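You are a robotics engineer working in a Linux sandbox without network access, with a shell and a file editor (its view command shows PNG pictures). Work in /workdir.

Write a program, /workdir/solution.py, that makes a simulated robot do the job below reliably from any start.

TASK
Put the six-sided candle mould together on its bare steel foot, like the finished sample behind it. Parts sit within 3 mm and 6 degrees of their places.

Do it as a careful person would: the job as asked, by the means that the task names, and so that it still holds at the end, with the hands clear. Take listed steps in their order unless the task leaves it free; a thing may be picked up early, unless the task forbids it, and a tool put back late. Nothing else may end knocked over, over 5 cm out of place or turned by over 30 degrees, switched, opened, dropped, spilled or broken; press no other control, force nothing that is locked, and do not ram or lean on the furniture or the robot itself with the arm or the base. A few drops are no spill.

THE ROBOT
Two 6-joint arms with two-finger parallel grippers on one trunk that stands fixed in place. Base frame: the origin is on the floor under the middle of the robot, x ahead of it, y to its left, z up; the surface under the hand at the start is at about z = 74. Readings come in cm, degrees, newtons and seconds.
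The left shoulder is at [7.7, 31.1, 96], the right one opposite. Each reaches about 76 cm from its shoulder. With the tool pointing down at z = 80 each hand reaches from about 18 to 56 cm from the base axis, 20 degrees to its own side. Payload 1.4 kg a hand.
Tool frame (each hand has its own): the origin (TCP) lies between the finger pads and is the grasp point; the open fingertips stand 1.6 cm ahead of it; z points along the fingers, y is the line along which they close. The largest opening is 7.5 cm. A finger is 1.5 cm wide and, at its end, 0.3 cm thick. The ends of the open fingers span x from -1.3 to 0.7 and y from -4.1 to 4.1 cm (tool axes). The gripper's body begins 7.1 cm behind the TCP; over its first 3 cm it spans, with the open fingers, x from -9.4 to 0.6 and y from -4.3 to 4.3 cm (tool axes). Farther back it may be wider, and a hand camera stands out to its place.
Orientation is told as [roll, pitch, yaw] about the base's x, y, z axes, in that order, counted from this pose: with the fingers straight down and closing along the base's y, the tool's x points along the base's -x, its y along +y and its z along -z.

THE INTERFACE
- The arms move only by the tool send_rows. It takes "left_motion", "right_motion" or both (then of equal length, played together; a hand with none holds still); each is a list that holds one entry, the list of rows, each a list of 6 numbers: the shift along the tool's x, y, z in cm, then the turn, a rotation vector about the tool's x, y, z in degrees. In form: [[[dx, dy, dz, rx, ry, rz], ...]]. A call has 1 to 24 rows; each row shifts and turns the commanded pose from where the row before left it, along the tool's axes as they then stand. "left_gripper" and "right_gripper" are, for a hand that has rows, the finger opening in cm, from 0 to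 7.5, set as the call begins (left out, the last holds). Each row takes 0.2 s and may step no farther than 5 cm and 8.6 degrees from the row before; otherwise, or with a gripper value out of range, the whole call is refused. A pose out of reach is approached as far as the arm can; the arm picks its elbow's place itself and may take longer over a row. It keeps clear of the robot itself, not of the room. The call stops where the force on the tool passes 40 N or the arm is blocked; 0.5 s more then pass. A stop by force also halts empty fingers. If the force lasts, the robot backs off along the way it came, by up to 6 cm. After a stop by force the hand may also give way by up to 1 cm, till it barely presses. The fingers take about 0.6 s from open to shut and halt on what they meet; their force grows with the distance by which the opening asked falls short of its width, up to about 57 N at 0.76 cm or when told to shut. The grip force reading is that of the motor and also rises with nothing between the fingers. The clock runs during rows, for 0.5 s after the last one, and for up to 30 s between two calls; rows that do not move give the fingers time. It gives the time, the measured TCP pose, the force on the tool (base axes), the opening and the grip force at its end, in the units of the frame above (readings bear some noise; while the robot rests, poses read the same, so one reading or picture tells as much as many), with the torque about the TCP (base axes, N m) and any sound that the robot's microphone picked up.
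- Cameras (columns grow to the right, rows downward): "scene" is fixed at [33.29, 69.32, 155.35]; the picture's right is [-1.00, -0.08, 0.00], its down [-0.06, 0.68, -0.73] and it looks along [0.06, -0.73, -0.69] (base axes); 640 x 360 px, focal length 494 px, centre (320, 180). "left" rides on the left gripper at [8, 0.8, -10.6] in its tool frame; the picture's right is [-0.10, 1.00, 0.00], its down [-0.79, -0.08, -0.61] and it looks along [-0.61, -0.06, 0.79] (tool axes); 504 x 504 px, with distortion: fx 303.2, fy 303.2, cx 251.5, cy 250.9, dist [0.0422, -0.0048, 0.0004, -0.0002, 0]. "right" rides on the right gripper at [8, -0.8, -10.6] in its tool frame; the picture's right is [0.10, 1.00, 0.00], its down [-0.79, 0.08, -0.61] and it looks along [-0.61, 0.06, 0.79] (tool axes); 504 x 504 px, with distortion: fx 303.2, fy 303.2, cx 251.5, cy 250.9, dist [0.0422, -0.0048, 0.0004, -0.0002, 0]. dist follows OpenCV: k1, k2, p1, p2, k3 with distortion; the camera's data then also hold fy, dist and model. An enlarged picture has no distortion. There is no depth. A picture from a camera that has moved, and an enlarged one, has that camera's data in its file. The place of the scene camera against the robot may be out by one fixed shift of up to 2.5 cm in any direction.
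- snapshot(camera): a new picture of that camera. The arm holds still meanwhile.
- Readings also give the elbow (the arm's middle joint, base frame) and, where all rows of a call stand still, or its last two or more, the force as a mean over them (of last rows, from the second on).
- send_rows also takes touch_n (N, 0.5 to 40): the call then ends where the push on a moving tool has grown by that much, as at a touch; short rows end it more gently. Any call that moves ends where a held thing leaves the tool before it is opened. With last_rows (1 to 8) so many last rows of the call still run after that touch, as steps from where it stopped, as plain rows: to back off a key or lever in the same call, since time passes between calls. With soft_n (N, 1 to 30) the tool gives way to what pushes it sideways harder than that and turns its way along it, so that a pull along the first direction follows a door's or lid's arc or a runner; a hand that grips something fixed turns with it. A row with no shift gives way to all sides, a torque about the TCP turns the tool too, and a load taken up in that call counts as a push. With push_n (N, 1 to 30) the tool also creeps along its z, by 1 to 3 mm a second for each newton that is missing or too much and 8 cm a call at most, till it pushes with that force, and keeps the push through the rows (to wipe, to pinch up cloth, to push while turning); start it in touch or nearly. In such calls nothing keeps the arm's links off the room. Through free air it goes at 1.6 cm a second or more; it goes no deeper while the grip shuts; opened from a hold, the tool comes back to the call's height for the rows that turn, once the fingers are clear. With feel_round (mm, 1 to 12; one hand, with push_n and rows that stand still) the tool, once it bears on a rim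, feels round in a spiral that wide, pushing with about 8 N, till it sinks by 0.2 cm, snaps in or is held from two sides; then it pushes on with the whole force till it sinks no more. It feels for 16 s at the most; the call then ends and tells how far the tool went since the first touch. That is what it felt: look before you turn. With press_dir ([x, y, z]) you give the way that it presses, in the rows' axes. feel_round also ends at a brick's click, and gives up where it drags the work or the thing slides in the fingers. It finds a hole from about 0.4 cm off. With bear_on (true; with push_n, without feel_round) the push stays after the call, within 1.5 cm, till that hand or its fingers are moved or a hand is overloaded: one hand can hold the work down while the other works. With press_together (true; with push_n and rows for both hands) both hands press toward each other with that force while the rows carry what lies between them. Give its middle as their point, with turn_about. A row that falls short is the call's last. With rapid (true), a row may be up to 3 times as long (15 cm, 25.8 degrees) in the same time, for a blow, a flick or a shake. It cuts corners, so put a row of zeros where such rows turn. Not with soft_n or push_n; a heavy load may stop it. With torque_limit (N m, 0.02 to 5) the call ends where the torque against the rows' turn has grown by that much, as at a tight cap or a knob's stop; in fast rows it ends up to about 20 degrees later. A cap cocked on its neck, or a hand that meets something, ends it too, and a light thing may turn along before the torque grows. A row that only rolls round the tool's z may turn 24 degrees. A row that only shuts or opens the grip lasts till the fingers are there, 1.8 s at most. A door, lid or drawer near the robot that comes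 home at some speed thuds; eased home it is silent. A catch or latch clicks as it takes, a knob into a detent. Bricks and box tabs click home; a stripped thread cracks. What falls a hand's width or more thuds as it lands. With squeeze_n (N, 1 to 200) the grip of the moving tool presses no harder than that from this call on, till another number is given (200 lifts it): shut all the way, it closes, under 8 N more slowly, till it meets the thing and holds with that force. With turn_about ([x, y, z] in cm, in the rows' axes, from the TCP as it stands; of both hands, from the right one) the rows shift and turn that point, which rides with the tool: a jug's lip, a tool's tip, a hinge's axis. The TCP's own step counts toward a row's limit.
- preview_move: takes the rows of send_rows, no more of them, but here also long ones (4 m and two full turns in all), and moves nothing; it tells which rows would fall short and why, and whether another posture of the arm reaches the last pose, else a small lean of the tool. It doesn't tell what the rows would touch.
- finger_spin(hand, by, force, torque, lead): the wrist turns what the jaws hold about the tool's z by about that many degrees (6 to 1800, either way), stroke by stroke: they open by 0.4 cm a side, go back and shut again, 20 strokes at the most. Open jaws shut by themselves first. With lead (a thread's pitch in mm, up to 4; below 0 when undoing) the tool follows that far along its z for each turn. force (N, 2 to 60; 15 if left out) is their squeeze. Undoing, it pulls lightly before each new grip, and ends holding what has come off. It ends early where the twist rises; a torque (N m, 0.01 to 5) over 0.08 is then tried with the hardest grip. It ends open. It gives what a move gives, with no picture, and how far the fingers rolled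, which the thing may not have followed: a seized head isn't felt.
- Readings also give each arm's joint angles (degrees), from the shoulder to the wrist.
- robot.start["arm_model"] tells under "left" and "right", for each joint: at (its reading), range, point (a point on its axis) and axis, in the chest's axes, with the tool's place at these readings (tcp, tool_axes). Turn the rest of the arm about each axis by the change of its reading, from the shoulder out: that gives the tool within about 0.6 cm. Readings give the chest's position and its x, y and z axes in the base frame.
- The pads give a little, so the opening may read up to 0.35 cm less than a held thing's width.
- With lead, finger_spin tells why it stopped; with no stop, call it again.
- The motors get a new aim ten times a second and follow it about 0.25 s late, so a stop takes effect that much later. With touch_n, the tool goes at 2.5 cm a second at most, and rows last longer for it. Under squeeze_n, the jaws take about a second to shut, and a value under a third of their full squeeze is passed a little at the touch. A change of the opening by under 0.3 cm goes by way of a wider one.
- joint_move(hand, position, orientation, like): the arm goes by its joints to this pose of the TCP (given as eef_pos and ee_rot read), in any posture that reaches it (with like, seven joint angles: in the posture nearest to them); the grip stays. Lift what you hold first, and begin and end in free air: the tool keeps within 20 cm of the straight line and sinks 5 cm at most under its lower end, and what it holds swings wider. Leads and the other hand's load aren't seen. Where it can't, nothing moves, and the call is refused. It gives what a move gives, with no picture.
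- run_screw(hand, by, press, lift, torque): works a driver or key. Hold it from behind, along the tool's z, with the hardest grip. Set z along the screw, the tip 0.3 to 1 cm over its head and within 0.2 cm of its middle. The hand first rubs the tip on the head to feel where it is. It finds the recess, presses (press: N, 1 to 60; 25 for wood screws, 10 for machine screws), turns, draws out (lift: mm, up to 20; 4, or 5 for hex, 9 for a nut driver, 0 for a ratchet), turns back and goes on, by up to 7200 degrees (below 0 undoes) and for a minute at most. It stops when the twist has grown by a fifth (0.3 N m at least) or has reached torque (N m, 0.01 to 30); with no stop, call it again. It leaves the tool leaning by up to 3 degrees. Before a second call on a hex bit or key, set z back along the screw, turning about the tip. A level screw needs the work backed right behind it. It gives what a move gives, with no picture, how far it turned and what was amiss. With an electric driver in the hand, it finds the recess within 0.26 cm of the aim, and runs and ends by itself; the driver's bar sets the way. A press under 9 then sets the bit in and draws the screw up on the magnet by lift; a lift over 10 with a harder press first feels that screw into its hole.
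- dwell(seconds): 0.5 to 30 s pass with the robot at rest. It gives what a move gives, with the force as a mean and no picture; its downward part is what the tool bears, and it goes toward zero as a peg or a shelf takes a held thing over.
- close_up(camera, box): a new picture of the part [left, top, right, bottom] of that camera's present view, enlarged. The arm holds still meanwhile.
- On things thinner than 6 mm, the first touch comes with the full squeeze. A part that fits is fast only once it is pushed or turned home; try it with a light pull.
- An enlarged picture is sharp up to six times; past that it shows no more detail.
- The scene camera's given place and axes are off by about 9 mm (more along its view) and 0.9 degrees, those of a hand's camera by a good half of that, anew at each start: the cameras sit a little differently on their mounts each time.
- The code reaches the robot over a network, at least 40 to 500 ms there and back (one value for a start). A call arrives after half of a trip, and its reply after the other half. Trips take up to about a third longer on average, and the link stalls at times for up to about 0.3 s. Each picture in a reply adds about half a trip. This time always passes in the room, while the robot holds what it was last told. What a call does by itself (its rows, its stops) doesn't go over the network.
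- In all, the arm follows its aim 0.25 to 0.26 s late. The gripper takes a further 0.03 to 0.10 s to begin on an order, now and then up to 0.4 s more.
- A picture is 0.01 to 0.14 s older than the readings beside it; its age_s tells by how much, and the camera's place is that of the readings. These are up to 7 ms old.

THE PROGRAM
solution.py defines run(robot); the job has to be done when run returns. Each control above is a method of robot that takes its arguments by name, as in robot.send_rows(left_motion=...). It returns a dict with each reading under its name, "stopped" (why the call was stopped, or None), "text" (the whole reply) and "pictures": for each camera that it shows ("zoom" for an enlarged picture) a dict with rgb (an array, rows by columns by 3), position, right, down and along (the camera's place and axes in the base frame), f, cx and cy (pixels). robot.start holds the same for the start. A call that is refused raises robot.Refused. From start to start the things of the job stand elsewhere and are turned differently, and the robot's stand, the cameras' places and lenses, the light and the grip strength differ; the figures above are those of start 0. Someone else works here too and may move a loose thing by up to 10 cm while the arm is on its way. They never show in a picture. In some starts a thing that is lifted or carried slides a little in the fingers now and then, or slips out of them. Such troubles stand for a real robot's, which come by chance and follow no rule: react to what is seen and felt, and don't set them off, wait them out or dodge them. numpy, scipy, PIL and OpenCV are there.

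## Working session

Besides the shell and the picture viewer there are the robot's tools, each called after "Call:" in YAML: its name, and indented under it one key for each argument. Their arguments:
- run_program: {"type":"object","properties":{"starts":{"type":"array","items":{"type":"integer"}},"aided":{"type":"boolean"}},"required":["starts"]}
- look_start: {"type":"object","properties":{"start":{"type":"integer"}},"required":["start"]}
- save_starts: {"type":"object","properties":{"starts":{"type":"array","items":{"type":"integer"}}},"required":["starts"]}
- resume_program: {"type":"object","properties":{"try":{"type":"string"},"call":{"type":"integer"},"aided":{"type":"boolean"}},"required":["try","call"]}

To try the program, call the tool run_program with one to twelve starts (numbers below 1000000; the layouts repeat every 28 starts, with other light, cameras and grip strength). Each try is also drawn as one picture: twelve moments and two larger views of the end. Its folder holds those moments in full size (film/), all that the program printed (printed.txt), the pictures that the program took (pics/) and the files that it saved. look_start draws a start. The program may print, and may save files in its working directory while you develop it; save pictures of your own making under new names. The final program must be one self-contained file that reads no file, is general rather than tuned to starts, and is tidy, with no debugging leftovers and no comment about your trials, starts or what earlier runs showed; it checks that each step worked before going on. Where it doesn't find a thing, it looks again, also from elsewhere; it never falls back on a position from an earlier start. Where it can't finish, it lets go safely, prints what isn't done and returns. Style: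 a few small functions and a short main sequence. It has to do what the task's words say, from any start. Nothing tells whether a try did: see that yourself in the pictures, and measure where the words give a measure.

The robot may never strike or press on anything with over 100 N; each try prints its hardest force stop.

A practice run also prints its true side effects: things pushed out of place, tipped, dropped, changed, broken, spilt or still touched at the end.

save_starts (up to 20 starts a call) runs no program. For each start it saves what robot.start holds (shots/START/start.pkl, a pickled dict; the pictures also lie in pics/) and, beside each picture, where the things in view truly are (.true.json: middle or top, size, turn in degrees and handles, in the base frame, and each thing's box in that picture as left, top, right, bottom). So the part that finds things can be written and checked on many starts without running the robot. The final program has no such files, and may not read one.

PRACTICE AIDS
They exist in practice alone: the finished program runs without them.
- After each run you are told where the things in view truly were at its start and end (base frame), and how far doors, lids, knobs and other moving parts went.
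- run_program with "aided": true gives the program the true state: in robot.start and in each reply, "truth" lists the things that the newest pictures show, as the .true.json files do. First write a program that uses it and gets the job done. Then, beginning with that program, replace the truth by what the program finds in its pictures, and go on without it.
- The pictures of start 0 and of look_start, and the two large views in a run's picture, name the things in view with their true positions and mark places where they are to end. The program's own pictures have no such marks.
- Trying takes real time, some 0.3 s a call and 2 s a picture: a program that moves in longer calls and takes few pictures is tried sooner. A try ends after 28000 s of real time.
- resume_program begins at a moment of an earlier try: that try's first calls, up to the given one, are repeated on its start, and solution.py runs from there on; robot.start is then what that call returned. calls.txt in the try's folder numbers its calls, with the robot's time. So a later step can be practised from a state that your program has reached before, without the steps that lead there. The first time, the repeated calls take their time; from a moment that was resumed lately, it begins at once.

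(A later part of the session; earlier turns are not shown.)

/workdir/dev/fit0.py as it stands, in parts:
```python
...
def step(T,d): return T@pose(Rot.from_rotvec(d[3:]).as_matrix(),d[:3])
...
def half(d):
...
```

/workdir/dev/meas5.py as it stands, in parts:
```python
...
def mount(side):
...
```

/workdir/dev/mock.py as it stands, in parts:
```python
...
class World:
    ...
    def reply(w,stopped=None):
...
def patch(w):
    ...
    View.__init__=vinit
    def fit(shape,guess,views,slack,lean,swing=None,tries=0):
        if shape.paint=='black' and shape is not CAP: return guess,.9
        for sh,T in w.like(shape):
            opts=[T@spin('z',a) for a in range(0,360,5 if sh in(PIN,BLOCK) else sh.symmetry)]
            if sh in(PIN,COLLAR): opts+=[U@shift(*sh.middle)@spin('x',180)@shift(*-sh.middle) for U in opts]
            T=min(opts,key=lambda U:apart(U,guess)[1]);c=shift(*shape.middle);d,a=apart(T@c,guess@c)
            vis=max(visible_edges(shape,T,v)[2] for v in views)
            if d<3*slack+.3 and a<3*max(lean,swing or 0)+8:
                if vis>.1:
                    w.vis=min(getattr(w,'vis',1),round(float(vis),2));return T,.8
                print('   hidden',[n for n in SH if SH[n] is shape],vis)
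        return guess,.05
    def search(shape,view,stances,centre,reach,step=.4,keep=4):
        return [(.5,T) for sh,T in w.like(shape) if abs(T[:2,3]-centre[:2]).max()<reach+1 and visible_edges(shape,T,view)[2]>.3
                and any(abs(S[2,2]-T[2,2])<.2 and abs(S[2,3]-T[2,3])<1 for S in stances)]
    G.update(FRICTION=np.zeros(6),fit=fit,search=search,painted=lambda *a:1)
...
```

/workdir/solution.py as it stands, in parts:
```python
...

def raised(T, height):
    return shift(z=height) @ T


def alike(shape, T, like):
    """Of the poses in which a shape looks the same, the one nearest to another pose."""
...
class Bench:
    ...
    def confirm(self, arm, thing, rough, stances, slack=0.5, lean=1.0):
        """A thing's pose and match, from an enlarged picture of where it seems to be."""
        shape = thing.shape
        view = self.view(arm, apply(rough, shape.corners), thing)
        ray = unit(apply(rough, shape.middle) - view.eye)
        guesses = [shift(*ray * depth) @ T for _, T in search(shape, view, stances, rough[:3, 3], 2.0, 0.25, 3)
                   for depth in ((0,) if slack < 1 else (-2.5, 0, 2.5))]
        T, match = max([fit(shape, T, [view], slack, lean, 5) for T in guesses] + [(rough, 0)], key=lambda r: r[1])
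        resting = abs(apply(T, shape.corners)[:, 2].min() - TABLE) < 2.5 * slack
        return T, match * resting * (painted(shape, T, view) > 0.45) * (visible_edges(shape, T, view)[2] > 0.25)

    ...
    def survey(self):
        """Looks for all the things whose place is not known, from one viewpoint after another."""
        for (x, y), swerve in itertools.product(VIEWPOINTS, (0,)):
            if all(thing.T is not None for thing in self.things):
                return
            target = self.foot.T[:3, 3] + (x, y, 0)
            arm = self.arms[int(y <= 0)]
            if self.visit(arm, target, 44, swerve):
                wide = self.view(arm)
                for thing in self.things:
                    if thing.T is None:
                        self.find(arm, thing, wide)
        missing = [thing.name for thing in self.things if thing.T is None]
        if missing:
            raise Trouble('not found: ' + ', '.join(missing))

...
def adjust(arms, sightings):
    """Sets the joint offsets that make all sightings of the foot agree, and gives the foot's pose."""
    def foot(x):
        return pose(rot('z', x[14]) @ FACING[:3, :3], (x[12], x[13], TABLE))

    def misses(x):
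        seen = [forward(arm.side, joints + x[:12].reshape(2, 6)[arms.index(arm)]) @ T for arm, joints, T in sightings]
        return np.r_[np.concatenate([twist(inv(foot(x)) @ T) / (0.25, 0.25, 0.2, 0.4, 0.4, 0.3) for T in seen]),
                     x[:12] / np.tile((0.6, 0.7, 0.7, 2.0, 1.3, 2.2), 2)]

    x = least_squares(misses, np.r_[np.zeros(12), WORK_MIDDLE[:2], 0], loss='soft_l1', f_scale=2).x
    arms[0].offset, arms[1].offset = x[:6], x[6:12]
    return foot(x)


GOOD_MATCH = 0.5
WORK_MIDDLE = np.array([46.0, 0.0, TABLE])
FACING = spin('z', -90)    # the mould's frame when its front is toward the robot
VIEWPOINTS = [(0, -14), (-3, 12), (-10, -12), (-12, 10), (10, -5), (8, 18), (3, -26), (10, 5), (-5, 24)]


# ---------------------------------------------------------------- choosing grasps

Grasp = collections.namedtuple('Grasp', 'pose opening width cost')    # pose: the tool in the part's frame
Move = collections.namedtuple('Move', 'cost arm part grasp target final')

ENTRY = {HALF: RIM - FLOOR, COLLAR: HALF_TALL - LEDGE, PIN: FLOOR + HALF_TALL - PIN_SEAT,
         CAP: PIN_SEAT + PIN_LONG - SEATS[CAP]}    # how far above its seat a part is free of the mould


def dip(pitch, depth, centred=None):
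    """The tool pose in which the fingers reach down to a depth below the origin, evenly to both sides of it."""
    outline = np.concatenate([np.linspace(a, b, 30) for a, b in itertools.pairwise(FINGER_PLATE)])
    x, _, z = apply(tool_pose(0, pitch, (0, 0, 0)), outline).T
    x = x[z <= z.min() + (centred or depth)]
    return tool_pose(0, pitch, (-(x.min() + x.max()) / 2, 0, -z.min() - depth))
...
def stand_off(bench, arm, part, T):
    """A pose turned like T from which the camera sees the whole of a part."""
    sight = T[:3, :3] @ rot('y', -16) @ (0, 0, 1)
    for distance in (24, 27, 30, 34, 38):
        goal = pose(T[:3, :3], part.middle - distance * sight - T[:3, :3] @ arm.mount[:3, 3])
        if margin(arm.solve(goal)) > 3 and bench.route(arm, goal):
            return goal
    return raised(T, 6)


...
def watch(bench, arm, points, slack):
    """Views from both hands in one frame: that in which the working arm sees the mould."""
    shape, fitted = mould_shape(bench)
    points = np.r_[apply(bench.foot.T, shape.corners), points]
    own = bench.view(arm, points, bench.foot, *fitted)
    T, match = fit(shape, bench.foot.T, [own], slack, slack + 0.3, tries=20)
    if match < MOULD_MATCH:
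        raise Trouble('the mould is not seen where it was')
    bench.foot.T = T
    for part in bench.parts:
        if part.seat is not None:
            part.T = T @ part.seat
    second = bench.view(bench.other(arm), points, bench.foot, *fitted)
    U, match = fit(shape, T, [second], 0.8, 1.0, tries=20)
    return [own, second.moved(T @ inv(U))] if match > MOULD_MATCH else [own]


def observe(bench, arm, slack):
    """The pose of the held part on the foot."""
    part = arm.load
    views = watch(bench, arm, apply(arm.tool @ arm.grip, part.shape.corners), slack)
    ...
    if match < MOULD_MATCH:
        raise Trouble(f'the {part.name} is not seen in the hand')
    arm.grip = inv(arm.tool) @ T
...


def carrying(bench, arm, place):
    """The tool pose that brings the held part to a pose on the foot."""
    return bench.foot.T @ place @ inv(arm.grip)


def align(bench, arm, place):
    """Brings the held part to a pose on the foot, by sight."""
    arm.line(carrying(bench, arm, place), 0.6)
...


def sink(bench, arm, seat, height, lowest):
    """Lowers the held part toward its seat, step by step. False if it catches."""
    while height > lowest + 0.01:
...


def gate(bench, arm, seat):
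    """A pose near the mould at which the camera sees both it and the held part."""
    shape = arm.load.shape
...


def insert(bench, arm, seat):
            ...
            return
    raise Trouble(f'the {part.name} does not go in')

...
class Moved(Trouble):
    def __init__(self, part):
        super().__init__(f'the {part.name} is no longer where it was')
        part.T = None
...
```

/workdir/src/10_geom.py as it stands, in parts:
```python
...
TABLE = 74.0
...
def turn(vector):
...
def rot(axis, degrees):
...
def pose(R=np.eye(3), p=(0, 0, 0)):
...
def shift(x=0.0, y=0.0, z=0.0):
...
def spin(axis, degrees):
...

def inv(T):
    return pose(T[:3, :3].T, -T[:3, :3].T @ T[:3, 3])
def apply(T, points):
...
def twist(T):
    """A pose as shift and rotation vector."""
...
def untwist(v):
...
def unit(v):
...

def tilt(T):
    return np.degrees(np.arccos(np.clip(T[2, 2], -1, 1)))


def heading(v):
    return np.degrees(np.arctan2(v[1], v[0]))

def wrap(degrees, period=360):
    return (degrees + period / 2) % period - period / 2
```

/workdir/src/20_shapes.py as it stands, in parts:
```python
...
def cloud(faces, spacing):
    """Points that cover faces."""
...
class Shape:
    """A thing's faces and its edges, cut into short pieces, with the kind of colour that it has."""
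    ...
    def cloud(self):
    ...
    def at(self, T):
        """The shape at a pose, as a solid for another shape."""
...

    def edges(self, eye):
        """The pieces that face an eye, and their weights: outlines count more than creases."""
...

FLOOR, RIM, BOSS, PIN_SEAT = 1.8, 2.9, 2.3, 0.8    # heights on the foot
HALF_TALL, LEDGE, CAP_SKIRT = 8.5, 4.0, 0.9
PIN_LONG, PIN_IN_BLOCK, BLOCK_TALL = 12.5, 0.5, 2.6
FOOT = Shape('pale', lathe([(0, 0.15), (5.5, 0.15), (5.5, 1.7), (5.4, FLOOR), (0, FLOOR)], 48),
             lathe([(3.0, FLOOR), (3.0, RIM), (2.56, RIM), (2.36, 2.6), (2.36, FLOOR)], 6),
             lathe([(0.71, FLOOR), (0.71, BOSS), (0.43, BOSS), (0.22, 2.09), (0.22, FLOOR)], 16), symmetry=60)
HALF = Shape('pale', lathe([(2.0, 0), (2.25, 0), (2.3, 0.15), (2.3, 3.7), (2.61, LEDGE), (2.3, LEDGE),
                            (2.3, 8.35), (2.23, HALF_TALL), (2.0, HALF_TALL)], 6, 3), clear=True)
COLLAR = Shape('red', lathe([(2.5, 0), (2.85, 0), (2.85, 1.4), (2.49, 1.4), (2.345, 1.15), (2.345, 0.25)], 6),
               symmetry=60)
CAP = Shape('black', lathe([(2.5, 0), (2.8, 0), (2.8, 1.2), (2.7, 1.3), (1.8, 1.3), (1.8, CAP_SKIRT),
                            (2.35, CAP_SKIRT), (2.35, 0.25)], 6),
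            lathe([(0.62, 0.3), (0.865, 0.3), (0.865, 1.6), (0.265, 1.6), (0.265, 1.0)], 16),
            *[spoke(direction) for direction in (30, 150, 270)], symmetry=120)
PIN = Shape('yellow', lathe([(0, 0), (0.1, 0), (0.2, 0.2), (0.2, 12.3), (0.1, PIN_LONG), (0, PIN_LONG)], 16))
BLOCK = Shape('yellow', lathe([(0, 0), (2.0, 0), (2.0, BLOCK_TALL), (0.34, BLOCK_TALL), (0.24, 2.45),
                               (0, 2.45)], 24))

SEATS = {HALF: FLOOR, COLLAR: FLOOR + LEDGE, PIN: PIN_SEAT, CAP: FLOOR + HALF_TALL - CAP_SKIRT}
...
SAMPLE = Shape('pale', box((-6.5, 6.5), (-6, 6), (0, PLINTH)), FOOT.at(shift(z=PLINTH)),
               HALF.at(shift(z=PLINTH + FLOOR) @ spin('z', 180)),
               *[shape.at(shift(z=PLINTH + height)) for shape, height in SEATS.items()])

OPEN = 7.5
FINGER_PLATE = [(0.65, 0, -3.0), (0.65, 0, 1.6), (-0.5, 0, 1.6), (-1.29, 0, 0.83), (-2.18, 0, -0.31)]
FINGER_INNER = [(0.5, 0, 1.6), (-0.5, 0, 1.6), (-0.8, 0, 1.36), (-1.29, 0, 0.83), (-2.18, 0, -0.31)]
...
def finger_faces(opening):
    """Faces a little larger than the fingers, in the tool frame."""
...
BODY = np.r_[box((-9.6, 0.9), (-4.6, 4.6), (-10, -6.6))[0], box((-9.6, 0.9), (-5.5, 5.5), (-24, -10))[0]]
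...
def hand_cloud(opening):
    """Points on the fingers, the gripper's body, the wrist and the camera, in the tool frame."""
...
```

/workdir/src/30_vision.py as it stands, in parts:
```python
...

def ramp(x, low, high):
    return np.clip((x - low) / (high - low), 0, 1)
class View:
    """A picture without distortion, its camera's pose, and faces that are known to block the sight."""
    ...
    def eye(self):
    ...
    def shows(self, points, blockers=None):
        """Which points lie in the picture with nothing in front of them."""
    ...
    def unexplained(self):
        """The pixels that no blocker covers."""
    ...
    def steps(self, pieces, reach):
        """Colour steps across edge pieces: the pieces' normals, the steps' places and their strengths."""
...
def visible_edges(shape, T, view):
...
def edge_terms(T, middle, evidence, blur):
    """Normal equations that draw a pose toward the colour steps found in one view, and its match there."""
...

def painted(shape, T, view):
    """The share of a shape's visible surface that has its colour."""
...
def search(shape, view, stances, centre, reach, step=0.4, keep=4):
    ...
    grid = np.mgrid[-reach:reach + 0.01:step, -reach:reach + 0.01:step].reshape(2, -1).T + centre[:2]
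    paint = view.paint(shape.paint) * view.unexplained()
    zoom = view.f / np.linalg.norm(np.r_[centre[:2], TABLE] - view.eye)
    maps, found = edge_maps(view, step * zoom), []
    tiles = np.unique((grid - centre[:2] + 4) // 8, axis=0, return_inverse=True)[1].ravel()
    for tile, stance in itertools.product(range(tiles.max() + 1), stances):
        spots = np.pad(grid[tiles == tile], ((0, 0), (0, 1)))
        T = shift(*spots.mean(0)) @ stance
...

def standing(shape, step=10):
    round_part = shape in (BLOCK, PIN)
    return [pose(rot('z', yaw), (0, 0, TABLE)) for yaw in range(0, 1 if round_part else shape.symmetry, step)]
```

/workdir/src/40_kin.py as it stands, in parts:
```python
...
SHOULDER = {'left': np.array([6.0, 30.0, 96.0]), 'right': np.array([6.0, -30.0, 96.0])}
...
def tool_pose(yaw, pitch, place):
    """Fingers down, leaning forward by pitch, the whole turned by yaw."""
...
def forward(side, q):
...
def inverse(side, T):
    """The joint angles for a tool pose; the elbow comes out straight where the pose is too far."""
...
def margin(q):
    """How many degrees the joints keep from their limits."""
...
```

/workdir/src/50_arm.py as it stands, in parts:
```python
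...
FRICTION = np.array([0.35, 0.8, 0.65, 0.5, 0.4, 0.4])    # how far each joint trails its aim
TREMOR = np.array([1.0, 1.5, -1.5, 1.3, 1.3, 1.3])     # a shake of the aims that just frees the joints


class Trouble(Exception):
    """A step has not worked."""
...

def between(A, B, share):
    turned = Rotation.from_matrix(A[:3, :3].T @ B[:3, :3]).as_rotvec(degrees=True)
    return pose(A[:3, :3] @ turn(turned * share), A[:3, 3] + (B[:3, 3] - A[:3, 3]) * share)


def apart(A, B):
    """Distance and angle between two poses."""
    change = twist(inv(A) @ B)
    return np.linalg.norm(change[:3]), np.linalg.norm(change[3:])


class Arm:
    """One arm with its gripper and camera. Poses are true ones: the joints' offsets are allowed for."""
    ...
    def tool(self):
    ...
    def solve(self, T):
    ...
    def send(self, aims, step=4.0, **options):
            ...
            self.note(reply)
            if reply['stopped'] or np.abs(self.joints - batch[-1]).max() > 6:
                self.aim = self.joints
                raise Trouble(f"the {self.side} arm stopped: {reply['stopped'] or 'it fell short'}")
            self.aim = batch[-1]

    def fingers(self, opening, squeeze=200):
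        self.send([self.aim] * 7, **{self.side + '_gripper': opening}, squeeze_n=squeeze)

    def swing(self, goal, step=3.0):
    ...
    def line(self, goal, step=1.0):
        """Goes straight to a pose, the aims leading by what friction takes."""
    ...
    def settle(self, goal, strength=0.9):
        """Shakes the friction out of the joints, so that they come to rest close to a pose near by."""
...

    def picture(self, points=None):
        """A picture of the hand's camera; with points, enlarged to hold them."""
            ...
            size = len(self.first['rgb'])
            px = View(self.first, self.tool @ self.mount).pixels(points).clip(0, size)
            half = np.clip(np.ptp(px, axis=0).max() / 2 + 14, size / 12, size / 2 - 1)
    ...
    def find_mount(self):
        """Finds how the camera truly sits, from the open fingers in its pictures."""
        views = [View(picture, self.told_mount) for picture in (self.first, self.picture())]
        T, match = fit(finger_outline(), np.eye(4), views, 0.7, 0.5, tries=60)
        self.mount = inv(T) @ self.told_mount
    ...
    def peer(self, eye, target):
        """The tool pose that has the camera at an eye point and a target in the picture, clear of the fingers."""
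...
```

View /workdir/pics/m.png

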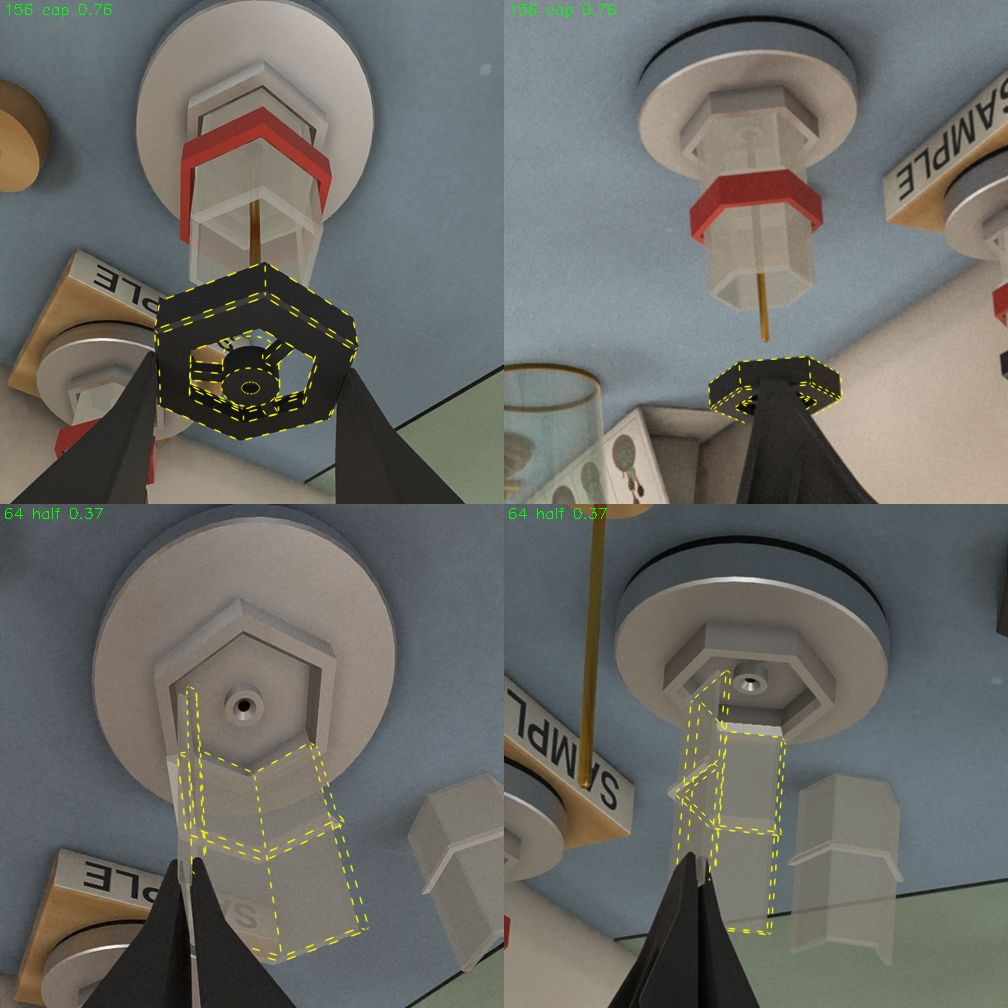

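```bash
cd /workdir; ls runs/017_start3/pics | head -8; ls runs/017_start3/pics | wc -l; du -sh runs/017_start3 runs; df -h . | tail -1; sed -n '1,8p' runs/017_start3/calls.txt; cat runs/017_start3/pics/$(ls runs/017_start3/pics | grep zoom.json | head -1) | tr -d ' \n' | cut -c1-400; echo; for s in 1 3 7 10 12 14 15 16; do grep 'adjust' runs/017_start$s/trace.txt | grep '<' | tail -1 | sed 's/  */ /g'; done
```

```text
000_left.json
000_left.png
000_right.json
000_right.png
000_scene.json
000_scene.png
006_left.json
006_left.png
302
65M	runs/017_start3
956M	runs
/dev/vda        252G  2.5G   79G   4% /
1 5.1 s send_rows
2 8.5 s send_rows
3 12.3 s send_rows
4 12.5 s snapshot
5 13.1 s snapshot
6 14.1 s close_up
7 17.9 s send_rows
8 18.1 s snapshot
{"position":[24.77,16.06,111.57],"right":[0.6742,0.7381,0.0286],"down":[0.3886,-0.3873,0.8361],"along":[0.6282,-0.5525,-0.5479],"f":1272.2,"cx":102.1,"cy":904.1,"age_s":0.095}

 24 41.8 < adjust [49.71 -5.43 74. ] -88.7 [ 0.96 0.74 0.11 3.22 -1.37 0.8 ] [ 0.8 -0.34 0.04 -0.04 0.23 -1.38]
 23 45.2 < adjust [44.99 3.4 74. ] -91.5 [-0.54 -0.47 0.06 -0.94 1.48 1.49] [-1.28 0.32 -0.01 2.54 0.38 -0.67]
 24 44.5 < adjust [44.96 -6.28 74. ] -90.3 [ 0.01 0.05 0.04 0.42 0.45 -1.14] [-0.54 0.1 -0.06 1.66 0.5 0.97]
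 24 49.4 < adjust [54.73 3.89 74. ] -90.1 [-1.26 -0.06 -0.16 0.79 -2.57 0.1 ] [ 0.2 0.42 -0.05 1.45 1.85 -3.16]
 24 47.8 < adjust [51.31 -5.67 74. ] -89.8 [ 0.57 0.05 -0.27 -1.44 -0.6 -1.84] [-0.31 -0.25 -0.31 -2.74 -1.69 1.04]
 24 49.8 < adjust [49.95 8.15 74. ] -92.1 [-0.94 -0.43 0.23 -0.68 -0.49 -1.54] [-1.44 0.88 0.05 4.08 0.69 -0.45]
 24 54.1 < adjust [40.45 -5.01 74. ] -88.1 [ 2.2 0.7 -0.03 3.95 -2.21 -4.67] [ 0.96 -0.46 -0.07 -2.27 -0.88 1.14]
 24 53.3 < adjust [46.08 -6.02 74. ] -89.3 [ 1.6 0.37 -0.35 -0.07 2.25 -1.99] [ 0.62 -0.41 0.03 -2.63 1.77 -2.23]
```

```bash
cd /workdir; ls runs/017_start16 | grep -v fit; ls runs/017_start16/film; python - <<'E'
import json,glob
for f in sorted(glob.glob('runs/017_start16/pics/*.true.json'))[-1:]+glob.glob('shots/16/pics/*scene.true.json'):
    d=json.load(open(f)); print(f, list(d) if isinstance(d,dict) else '')
    for t in (d['things'] if isinstance(d,dict) else d):
        if any(k in t['name'] for k in('pin','foot','sample','cap')): print('  ',t)
E
```

```text
calls.txt
film
film.png
pics
printed.txt
solution.py
trace.txt
00_0s.png
01_22s.png
02_47s.png
03_72s.png
04_96s.png
05_130s.png
06_165s.png
07_210s.png
08_265s.png
09_333s.png
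10_422s.png
11_511s.png
shots/16/pics/000_scene.true.json ['time_s', 'things']
   {'name': 'brass wick pin', 'centre': [51.7, -15.6, 80.7], 'size': [0.4, 0.4, 12.5], 'yaw': -82.0, 'tilt': 2, 'foot_top_z': [74.5, 87.0], 'box': [179, 164, 188, 213]}
   {'name': 'black centring cap', 'centre': [50.5, -29.8, 74.8], 'size': [6.5, 5.6, 1.6], 'yaw': -107.0, 'tilt': 0, 'foot_top_z': [74.0, 75.6], 'box': [175, 167, 206, 189]}
   {'name': 'pin block', 'centre': [51.9, -15.6, 75.3], 'size': [4.0, 4.0, 2.6], 'yaw': -82.0, 'tilt': 0, 'foot_top_z': [74.0, 76.6], 'box': [175, 205, 200, 229]}
   {'name': 'mould foot', 'centre': [45.0, -6.0, 75.4], 'size': [11.0, 11.0, 2.9], 'yaw': -90.0, 'tilt': 0, 'foot_top_z': [74.0, 76.9], 'box': [199, 222, 264, 272]}
   {'name': 'finished sample', 'centre': [62.5, -4.0, 81.9], 'size': [13.0, 12.0, 15.7], 'yaw': -90.0, 'tilt': 0, 'foot_top_z': [74.0, 89.7], 'box': [80, 200, 166, 314]}
```

View /workdir/runs/017_start16/film.png

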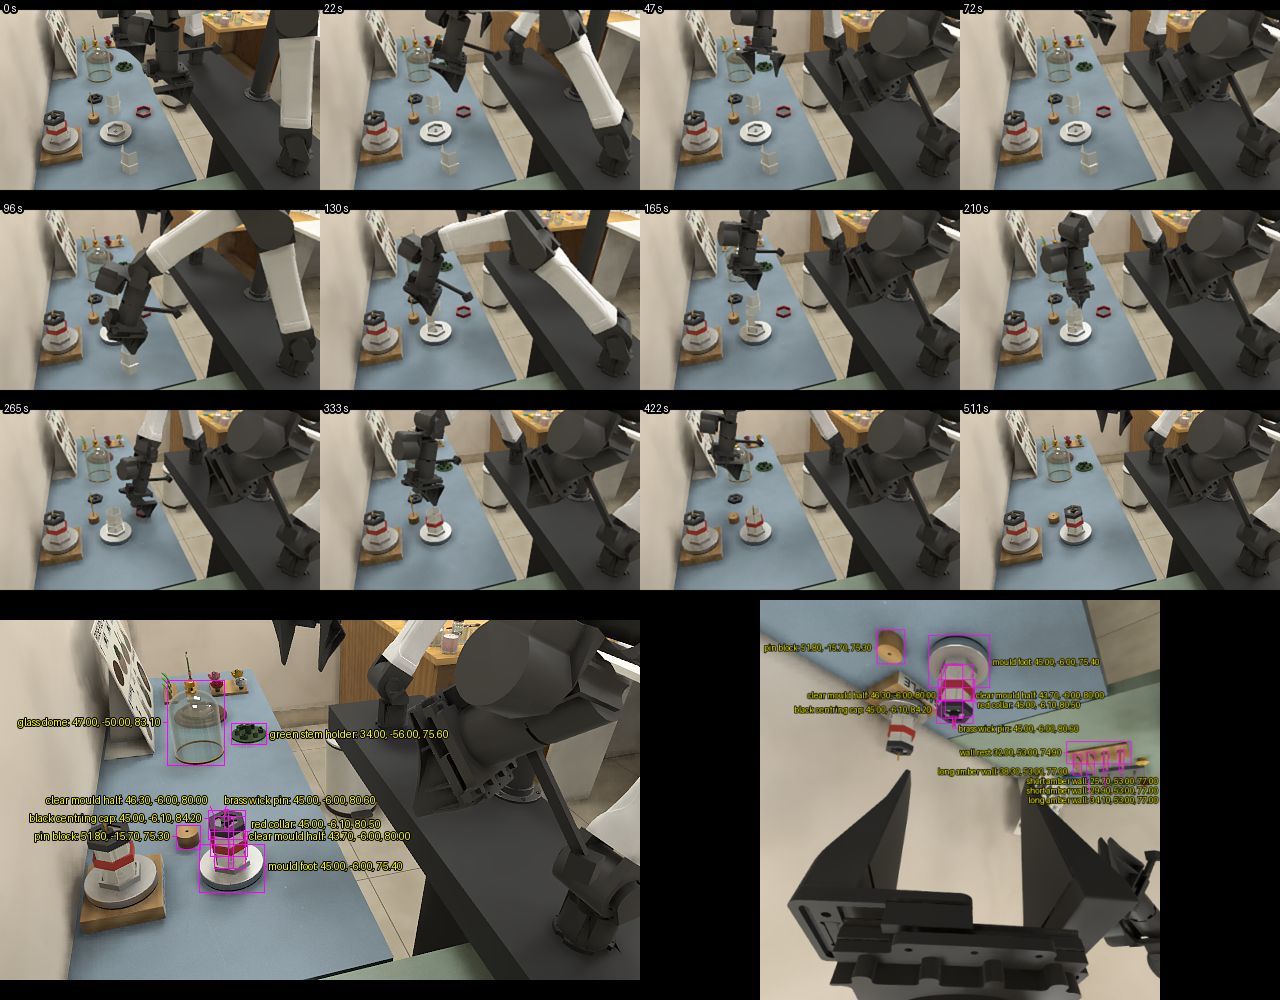

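```bash
cd /workdir; grep -h 'sample m=' runs/017_start{16,10,7}/trace.txt | sed 's/  */ /g' | cut -c1-120; grep -h 'cap m=' runs/017_start16/trace.txt | tail -1| sed 's/  */ /g' | cut -c1-120; python - <<'E'
import cv2,numpy as np,re
t=open('runs/017_start16/trace.txt').read()
s=max(re.findall(r'fit#(\d+) sample m=([\d.]+)',t),key=lambda x:x[1])[0];c=re.findall(r'fit#(\d+) cap',t)[-1]
a=cv2.imread(f'runs/017_start16/fit{int(s):03d}.jpg');b=cv2.imread(f'runs/017_start16/fit{int(c):03d}.jpg')[:,504:]
cv2.imwrite('pics/m.png',cv2.resize(np.hstack([a,b]),None,fx=1.3,fy=1.3))
E
```

```text
 27 58.3 fit#39 sample m=0.76 d=[-0.08 -0.21 0.15 -0.71 -0.32 -8.84] at=[63.27 -4.28 74.15] tilt=0.8 vis=[0.49] 0.4s
 27 54.0 fit#39 sample m=0.75 d=[ 0.31 -0.59 0.32 -0.45 -0.36 0.04] at=[72.08 5.28 74.32] tilt=0.6 vis=[0.46] 0.5s
 27 48.6 fit#39 sample m=0.76 d=[ 0.21 -0.42 0.32 -0.38 -0.41 -0.51] at=[62.24 -4.79 74.32] tilt=0.6 vis=[0.44] 0.2s
 234 503.9 fit#183 cap m=0.82 d=[-0. 0. 0. -0.06 0.01 -0.17] at=[46.23 -6.01 83.62] tilt=0.7 vis=[0.61, 0.55] 0.1s
```

View /workdir/pics/m.png

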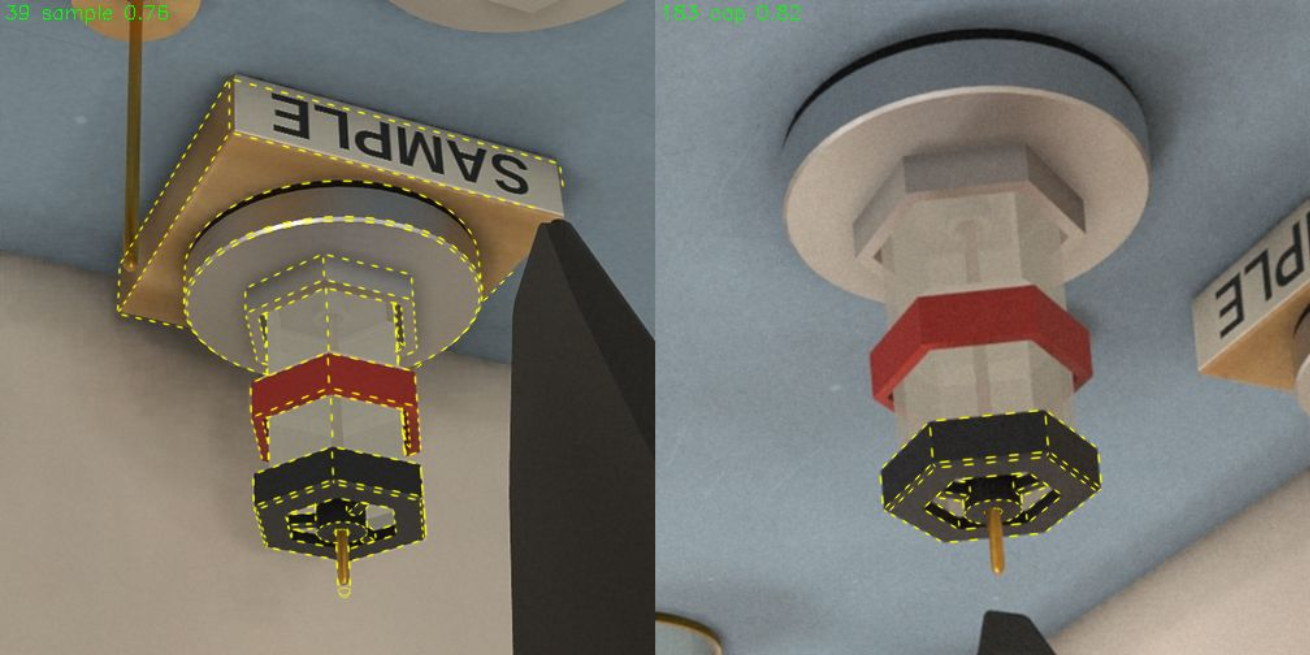

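```bash
cd /workdir; cp -r src /workdir/src_v1; python - <<'E'
p='src/10_geom.py';s=open(p).read()
s=s.replace('''def inv(T):''','''def raised(T, height):
    return shift(z=height) @ T


def inv(T):''')
s=s.replace('''def tilt(T):
    return np.degrees(np.arccos(np.clip(T[2, 2], -1, 1)))


''','')
s=s.replace('''def wrap(degrees, period=360):
    return (degrees + period / 2) % period - period / 2
''','''def between(A, B, share):
    turned = Rotation.from_matrix(A[:3, :3].T @ B[:3, :3]).as_rotvec(degrees=True)
    return pose(A[:3, :3] @ turn(turned * share), A[:3, 3] + (B[:3, 3] - A[:3, 3]) * share)


def apart(A, B):
    """Distance and angle between two poses."""
    change = twist(inv(A) @ B)
    return np.linalg.norm(change[:3]), np.linalg.norm(change[3:])
''')
open(p,'w').write(s)

p='src/20_shapes.py';s=open(p).read()
s=s.replace("1.8, 2.9, 2.3, 0.8 ","1.8, 2.9, 2.3, 0.4 ")
s=s.replace("[(0, 0), (0.1, 0), (0.2, 0.2), (0.2, 12.3), (0.1, PIN_LONG), (0, PIN_LONG)], 16))","[(0, 0), (0.14, 0.06), (0.2, 0.2), (0.2, 12.3), (0.14, 12.44), (0, PIN_LONG)], 16),\n            symmetry=20)")
s=s.replace("(0, 2.45)], 24))","(0, 2.45)], 24), symmetry=15)")
s=s.replace('''    def edges(self, eye):''','''    def about(self, T, change):
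        """A pose after a change in the shape's own axes, about its middle."""
        return T @ shift(*self.middle) @ change @ shift(*-self.middle)

    def alike(self, T, like):
        """Of the poses in which the shape looks the same, the one nearest to another pose."""
        return min((T @ spin('z', yaw) for yaw in range(0, 360, self.symmetry)), key=lambda U: apart(U, like)[1])

    def resting(self, R):
        """The pose, turned by R, in which the shape rests on the table with its middle over x = y = 0."""
        return pose(R, (*-(R @ self.middle)[:2], TABLE - (self.corners @ R[2]).min()))

    def edges(self, eye):''')
s=s.replace('''OPEN = 7.5
''','''FACING = spin('z', -90)    # the mould's frame when its front is toward the robot
NEAR_TWINS = {HALF: spin('y', 180), CAP: spin('z', 60)}    # turns after which a part looks almost the same


def stances(shape, fallen=False):
    """The poses in which a thing may be met on the table."""
    if shape is SAMPLE:
        turns = [rot('z', yaw) @ FACING[:3, :3] for yaw in (-10, 0, 10)]
    elif shape is PIN:
        turns = [rot('z', yaw) @ rot('x', 90) for yaw in range(0, 180, 4)]
    else:
        leans = (0, 90, -94) if shape is HALF and fallen else (0,)
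        turns = [rot('z', yaw) @ rot('x', lean) for lean in leans for yaw in range(0, shape.symmetry, 12)]
    return [shape.resting(R) for R in turns]


OPEN = 7.5
''')
open(p,'w').write(s)

p='src/30_vision.py';s=open(p).read()
a=s.index('def fit(');b=s.index('def painted')
s=s[:a]+'''def slide(shape, start, evidence, guess, spread, blur):
    """Lets a pose slide into the nearest colour steps. Gives its merit, its match and the pose."""
    T, centre = start, shift(*shape.middle)
    for blur in np.geomspace(blur, 1.0, 7):
        terms = [edge_terms(T, shape.middle, e, blur) for e in evidence]
        drift = twist(inv(guess @ centre) @ T @ centre)
        H = sum(term[0] for term in terms) + np.diag(1 / spread ** 2)
        T = shape.about(T, untwist(np.linalg.solve(H, sum(term[1] for term in terms) - drift / spread ** 2)))
    match = sum(edge_terms(T, shape.middle, e, 1.0)[2] for e in evidence) / sum(e[2].sum() for e in evidence)
    return match - 0.002 * ((drift / spread) ** 2).sum(), match, T


def fit(shape, guess, views, slack, lean, swing=None):
    """The pose near a guess at which a shape's edges match the views best, and the match from 0 to 1.

    The guess may be off by about slack (cm), lean (degrees of tilt) and swing (degrees about its axis).
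    """
    rng = np.random.default_rng(0)
    spread = np.r_[np.ones(3) * slack, lean, lean, 0.1 if shape in (PIN, BLOCK) else swing or lean]
    hop = np.minimum(spread, (0.35, 0.35, 0.35, 1.5, 1.5, 2.0))
    T, match = guess, 0.0
    for scatter, count in ((spread, 32), (hop, 24), (hop, 12), (0 * hop, 1)):
        evidence, wide = [], 1.5
        for view in views:
            pieces, weight, _ = visible_edges(shape, T, view)
            if len(pieces) > 5:
                zoom = view.f / np.linalg.norm(apply(T, shape.middle) - view.eye)
                wide = max(wide, zoom * (scatter[0] + 0.05 * scatter[3]) / 2)
                evidence.append((view, pieces.mean(1), weight, view.steps(apply(T, pieces), int(4 * wide))))
        if not evidence:
            return guess, 0.0
        starts = [T] + [shape.about(T, untwist(rng.normal(size=6) * scatter * 0.7)) for _ in range(count - 1)]
        blurs = itertools.cycle((1.5, wide, max(1.5, wide / 2), max(1.5, wide / 3)))
        _, match, T = max((slide(shape, start, evidence, guess, spread, blur) for start, blur in zip(starts, blurs)),
                          key=lambda result: result[0])
    return T, match


def track(shape, guess, views, lean, slacks=(0.4, 1.0, 2.0)):
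    """Like fit, but with more and more slack as long as the match is not convincing."""
    T, match = guess, 0.0
    for slack in slacks:
        if match < SURE_MATCH:
            U, wider = fit(shape, guess, views, slack, lean * slack / slacks[0])
            if wider > match + 0.04:
                T, match = U, wider
    return T, match


'''+s[b:]
s=s.replace('''def ramp(''','''FAIR_MATCH, GOOD_MATCH, SURE_MATCH = 0.35, 0.5, 0.68    # shares of a shape's edges that a picture bears out


def ramp(''')
s=s.replace('''    paint = view.paint(shape.paint) * view.unexplained()
    zoom = view.f / np.linalg.norm(np.r_[centre[:2], TABLE] - view.eye)
''','''    zoom = view.f / np.linalg.norm(np.r_[centre[:2], TABLE] - view.eye)
    paint = view.paint(shape.paint) * view.unexplained()
    if shape is PIN:
        paint = cv2.dilate(paint, np.ones((int(step * zoom) | 1,) * 2))
''')
s=s[:s.index('\n\ndef standing')]
open(p,'w').write(s)

p='src/50_arm.py';s=open(p).read()
s=s[:s.index('def between')]+s[s.index('class Arm'):]
s=s.replace('''            if reply['stopped'] or np.abs(self.joints - batch[-1]).max() > 6:''','''            if reply['stopped'] or 'out of reach' in reply['text'] or np.abs(self.joints - batch[-1]).max() > 6:''')
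s=s.replace('''            self.aim = batch[-1]
''','''            self.aim = batch[-1]
            if self.load and self.opening < SHUT:
                raise Trouble(f'the {self.load.name} has slipped out')
''')
s=s.replace('''frees the joints
''','''frees the joints
SHUT = 0.1    # under this opening nothing is between the fingers
''')
s=s.replace("views, 0.7, 0.5, tries=60)","views, 0.7, 0.5)")
s=s.replace('''    def picture(self, points=None):''','''    def frame(self, T):
        """A view that only serves to tell what the camera would have in its picture at a tool pose."""
        return View(self.first, T @ self.mount, apply(T, finger_faces(self.opening)))

    def picture(self, points=None):''')
s=s.replace("View(self.first, self.tool @ self.mount).pixels","self.frame(self.tool).pixels")
open(p,'w').write(s)
E
cat > src/60_bench.py <<'E'


# ---------------------------------------------------------------- what is on the table, and ways round it

WORK_MIDDLE = np.array([46.0, 0.0, TABLE])
WORK_WIDE, WORK_DEEP = 37, 24    # from the foot: beyond these stand other people's things and the wall
TALLEST = 19


class Thing:
    def __init__(self, name, shape):
        self.name, self.shape = name, shape
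        self.T = None       # its pose, None while it is not known
        self.seat = None    # its pose on the foot, once it sits there
        self.last = None    # where it was before it was lost

    @property
    def middle(self):
        return apply(self.T, self.shape.middle)

    @property
    def corners(self):
        return apply(self.T, self.shape.corners)

    def lose(self):
        if self.T is not None:
            self.last, self.T, self.seat = self.middle, None, None


class Bench:
    """The arms and the things, as far as they are known."""

    def __init__(self, robot):
        self.arms = [Arm(robot, 'left'), Arm(robot, 'right')]
        self.foot, self.sample = Thing('foot', FOOT), Thing('sample', SAMPLE)
        self.block, self.pin = Thing('pin block', BLOCK), Thing('wick pin', PIN)
        self.collar, self.cap = Thing('collar', COLLAR), Thing('cap', CAP)
        self.halves = [Thing('first half', HALF), Thing('second half', HALF)]
        self.parts = [*self.halves, self.collar, self.pin, self.cap]
        self.things = [self.foot, self.sample, self.collar, self.block, self.pin, self.cap, *self.halves]
        self.calibrated = False
        self.tried = collections.Counter()    # how often each arm has used each grasp on each part

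    def other(self, arm):
        return self.arms[arm is self.arms[0]]

    def by_nearness(self, point):
        return sorted(self.arms, key=lambda arm: np.linalg.norm(SHOULDER[arm.side] - point))

    def seated(self):
        return [part for part in self.parts if part.seat is not None]

    def missing(self):
        return [thing for thing in self.things if thing.T is None]

    def known(self, *left_out):
        """The things whose pose is known, with those on the foot and in the hands brought up to date."""
        for part in self.seated():
            part.T = self.foot.T @ part.seat
        for arm in self.arms:
            if arm.load:
                arm.load.T = arm.tool @ arm.grip
        return [thing for thing in self.things if thing.T is not None and thing not in left_out]

    def over(self, thing, base):
        """Whether a thing is on or in another."""
        return base.T is not None and np.linalg.norm((thing.middle - base.middle)[:2]) < base.shape.corners[:, 0].max()

    def obstacles(self, *left_out):
        clouds = [apply(thing.T, thing.shape.cloud) for thing in self.known(*left_out)]
        return cKDTree(np.concatenate([np.zeros((1, 3)), *clouds]))

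    def blockers(self, *wanted):
        """The faces that may hide some things; the pin shows through the clear halves."""
        things = self.known(*wanted, *self.halves * (self.pin in wanted))
        hands = [apply(arm.tool, np.r_[finger_faces(arm.opening), BODY]) for arm in self.arms]
        return np.concatenate(hands + [apply(thing.T, thing.shape.faces) for thing in things])

    def view(self, arm, points=None, *wanted):
        picture = arm.picture(points)
        return View(picture, arm.tool @ arm.mount, self.blockers(*wanted))

    def border(self, points):
        """How far points keep from whatever stands outside the working area."""
        x, y, z = (points - (WORK_MIDDLE if self.foot.T is None else self.foot.T[:3, 3])).T
        return np.minimum(np.maximum(WORK_WIDE - np.abs(y), z - TALLEST), WORK_DEEP - x).min()

    def clearance(self, arm):
        """A function that tells how much room a hand and its load have at a pose; 2 is enough to travel."""
        points = hand_cloud(round(arm.opening))
        if arm.load:
            points = np.r_[points, apply(arm.grip, arm.load.shape.cloud)]
        tree, floor = self.obstacles(arm.load), TABLE + (15 if self.missing() else -0.5)

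        def room(T):
            moved = apply(T, points)
            nearest = tree.query(moved, distance_upper_bound=3)[0].min()
            return min(nearest, moved[:, 2].min() - floor, self.border(moved), 3)
        return room

    def route(self, arm, goal):
        """The lowest clear way to a pose: up, across and down. None if there is none."""
        room = self.clearance(arm)

        def exits(T):
            inward, least = unit((SHOULDER[arm.side] - T[:3, 3]) * (1, 1, 0)), min(room(T) - 0.3, 1.5)
            found = [(0, T)]
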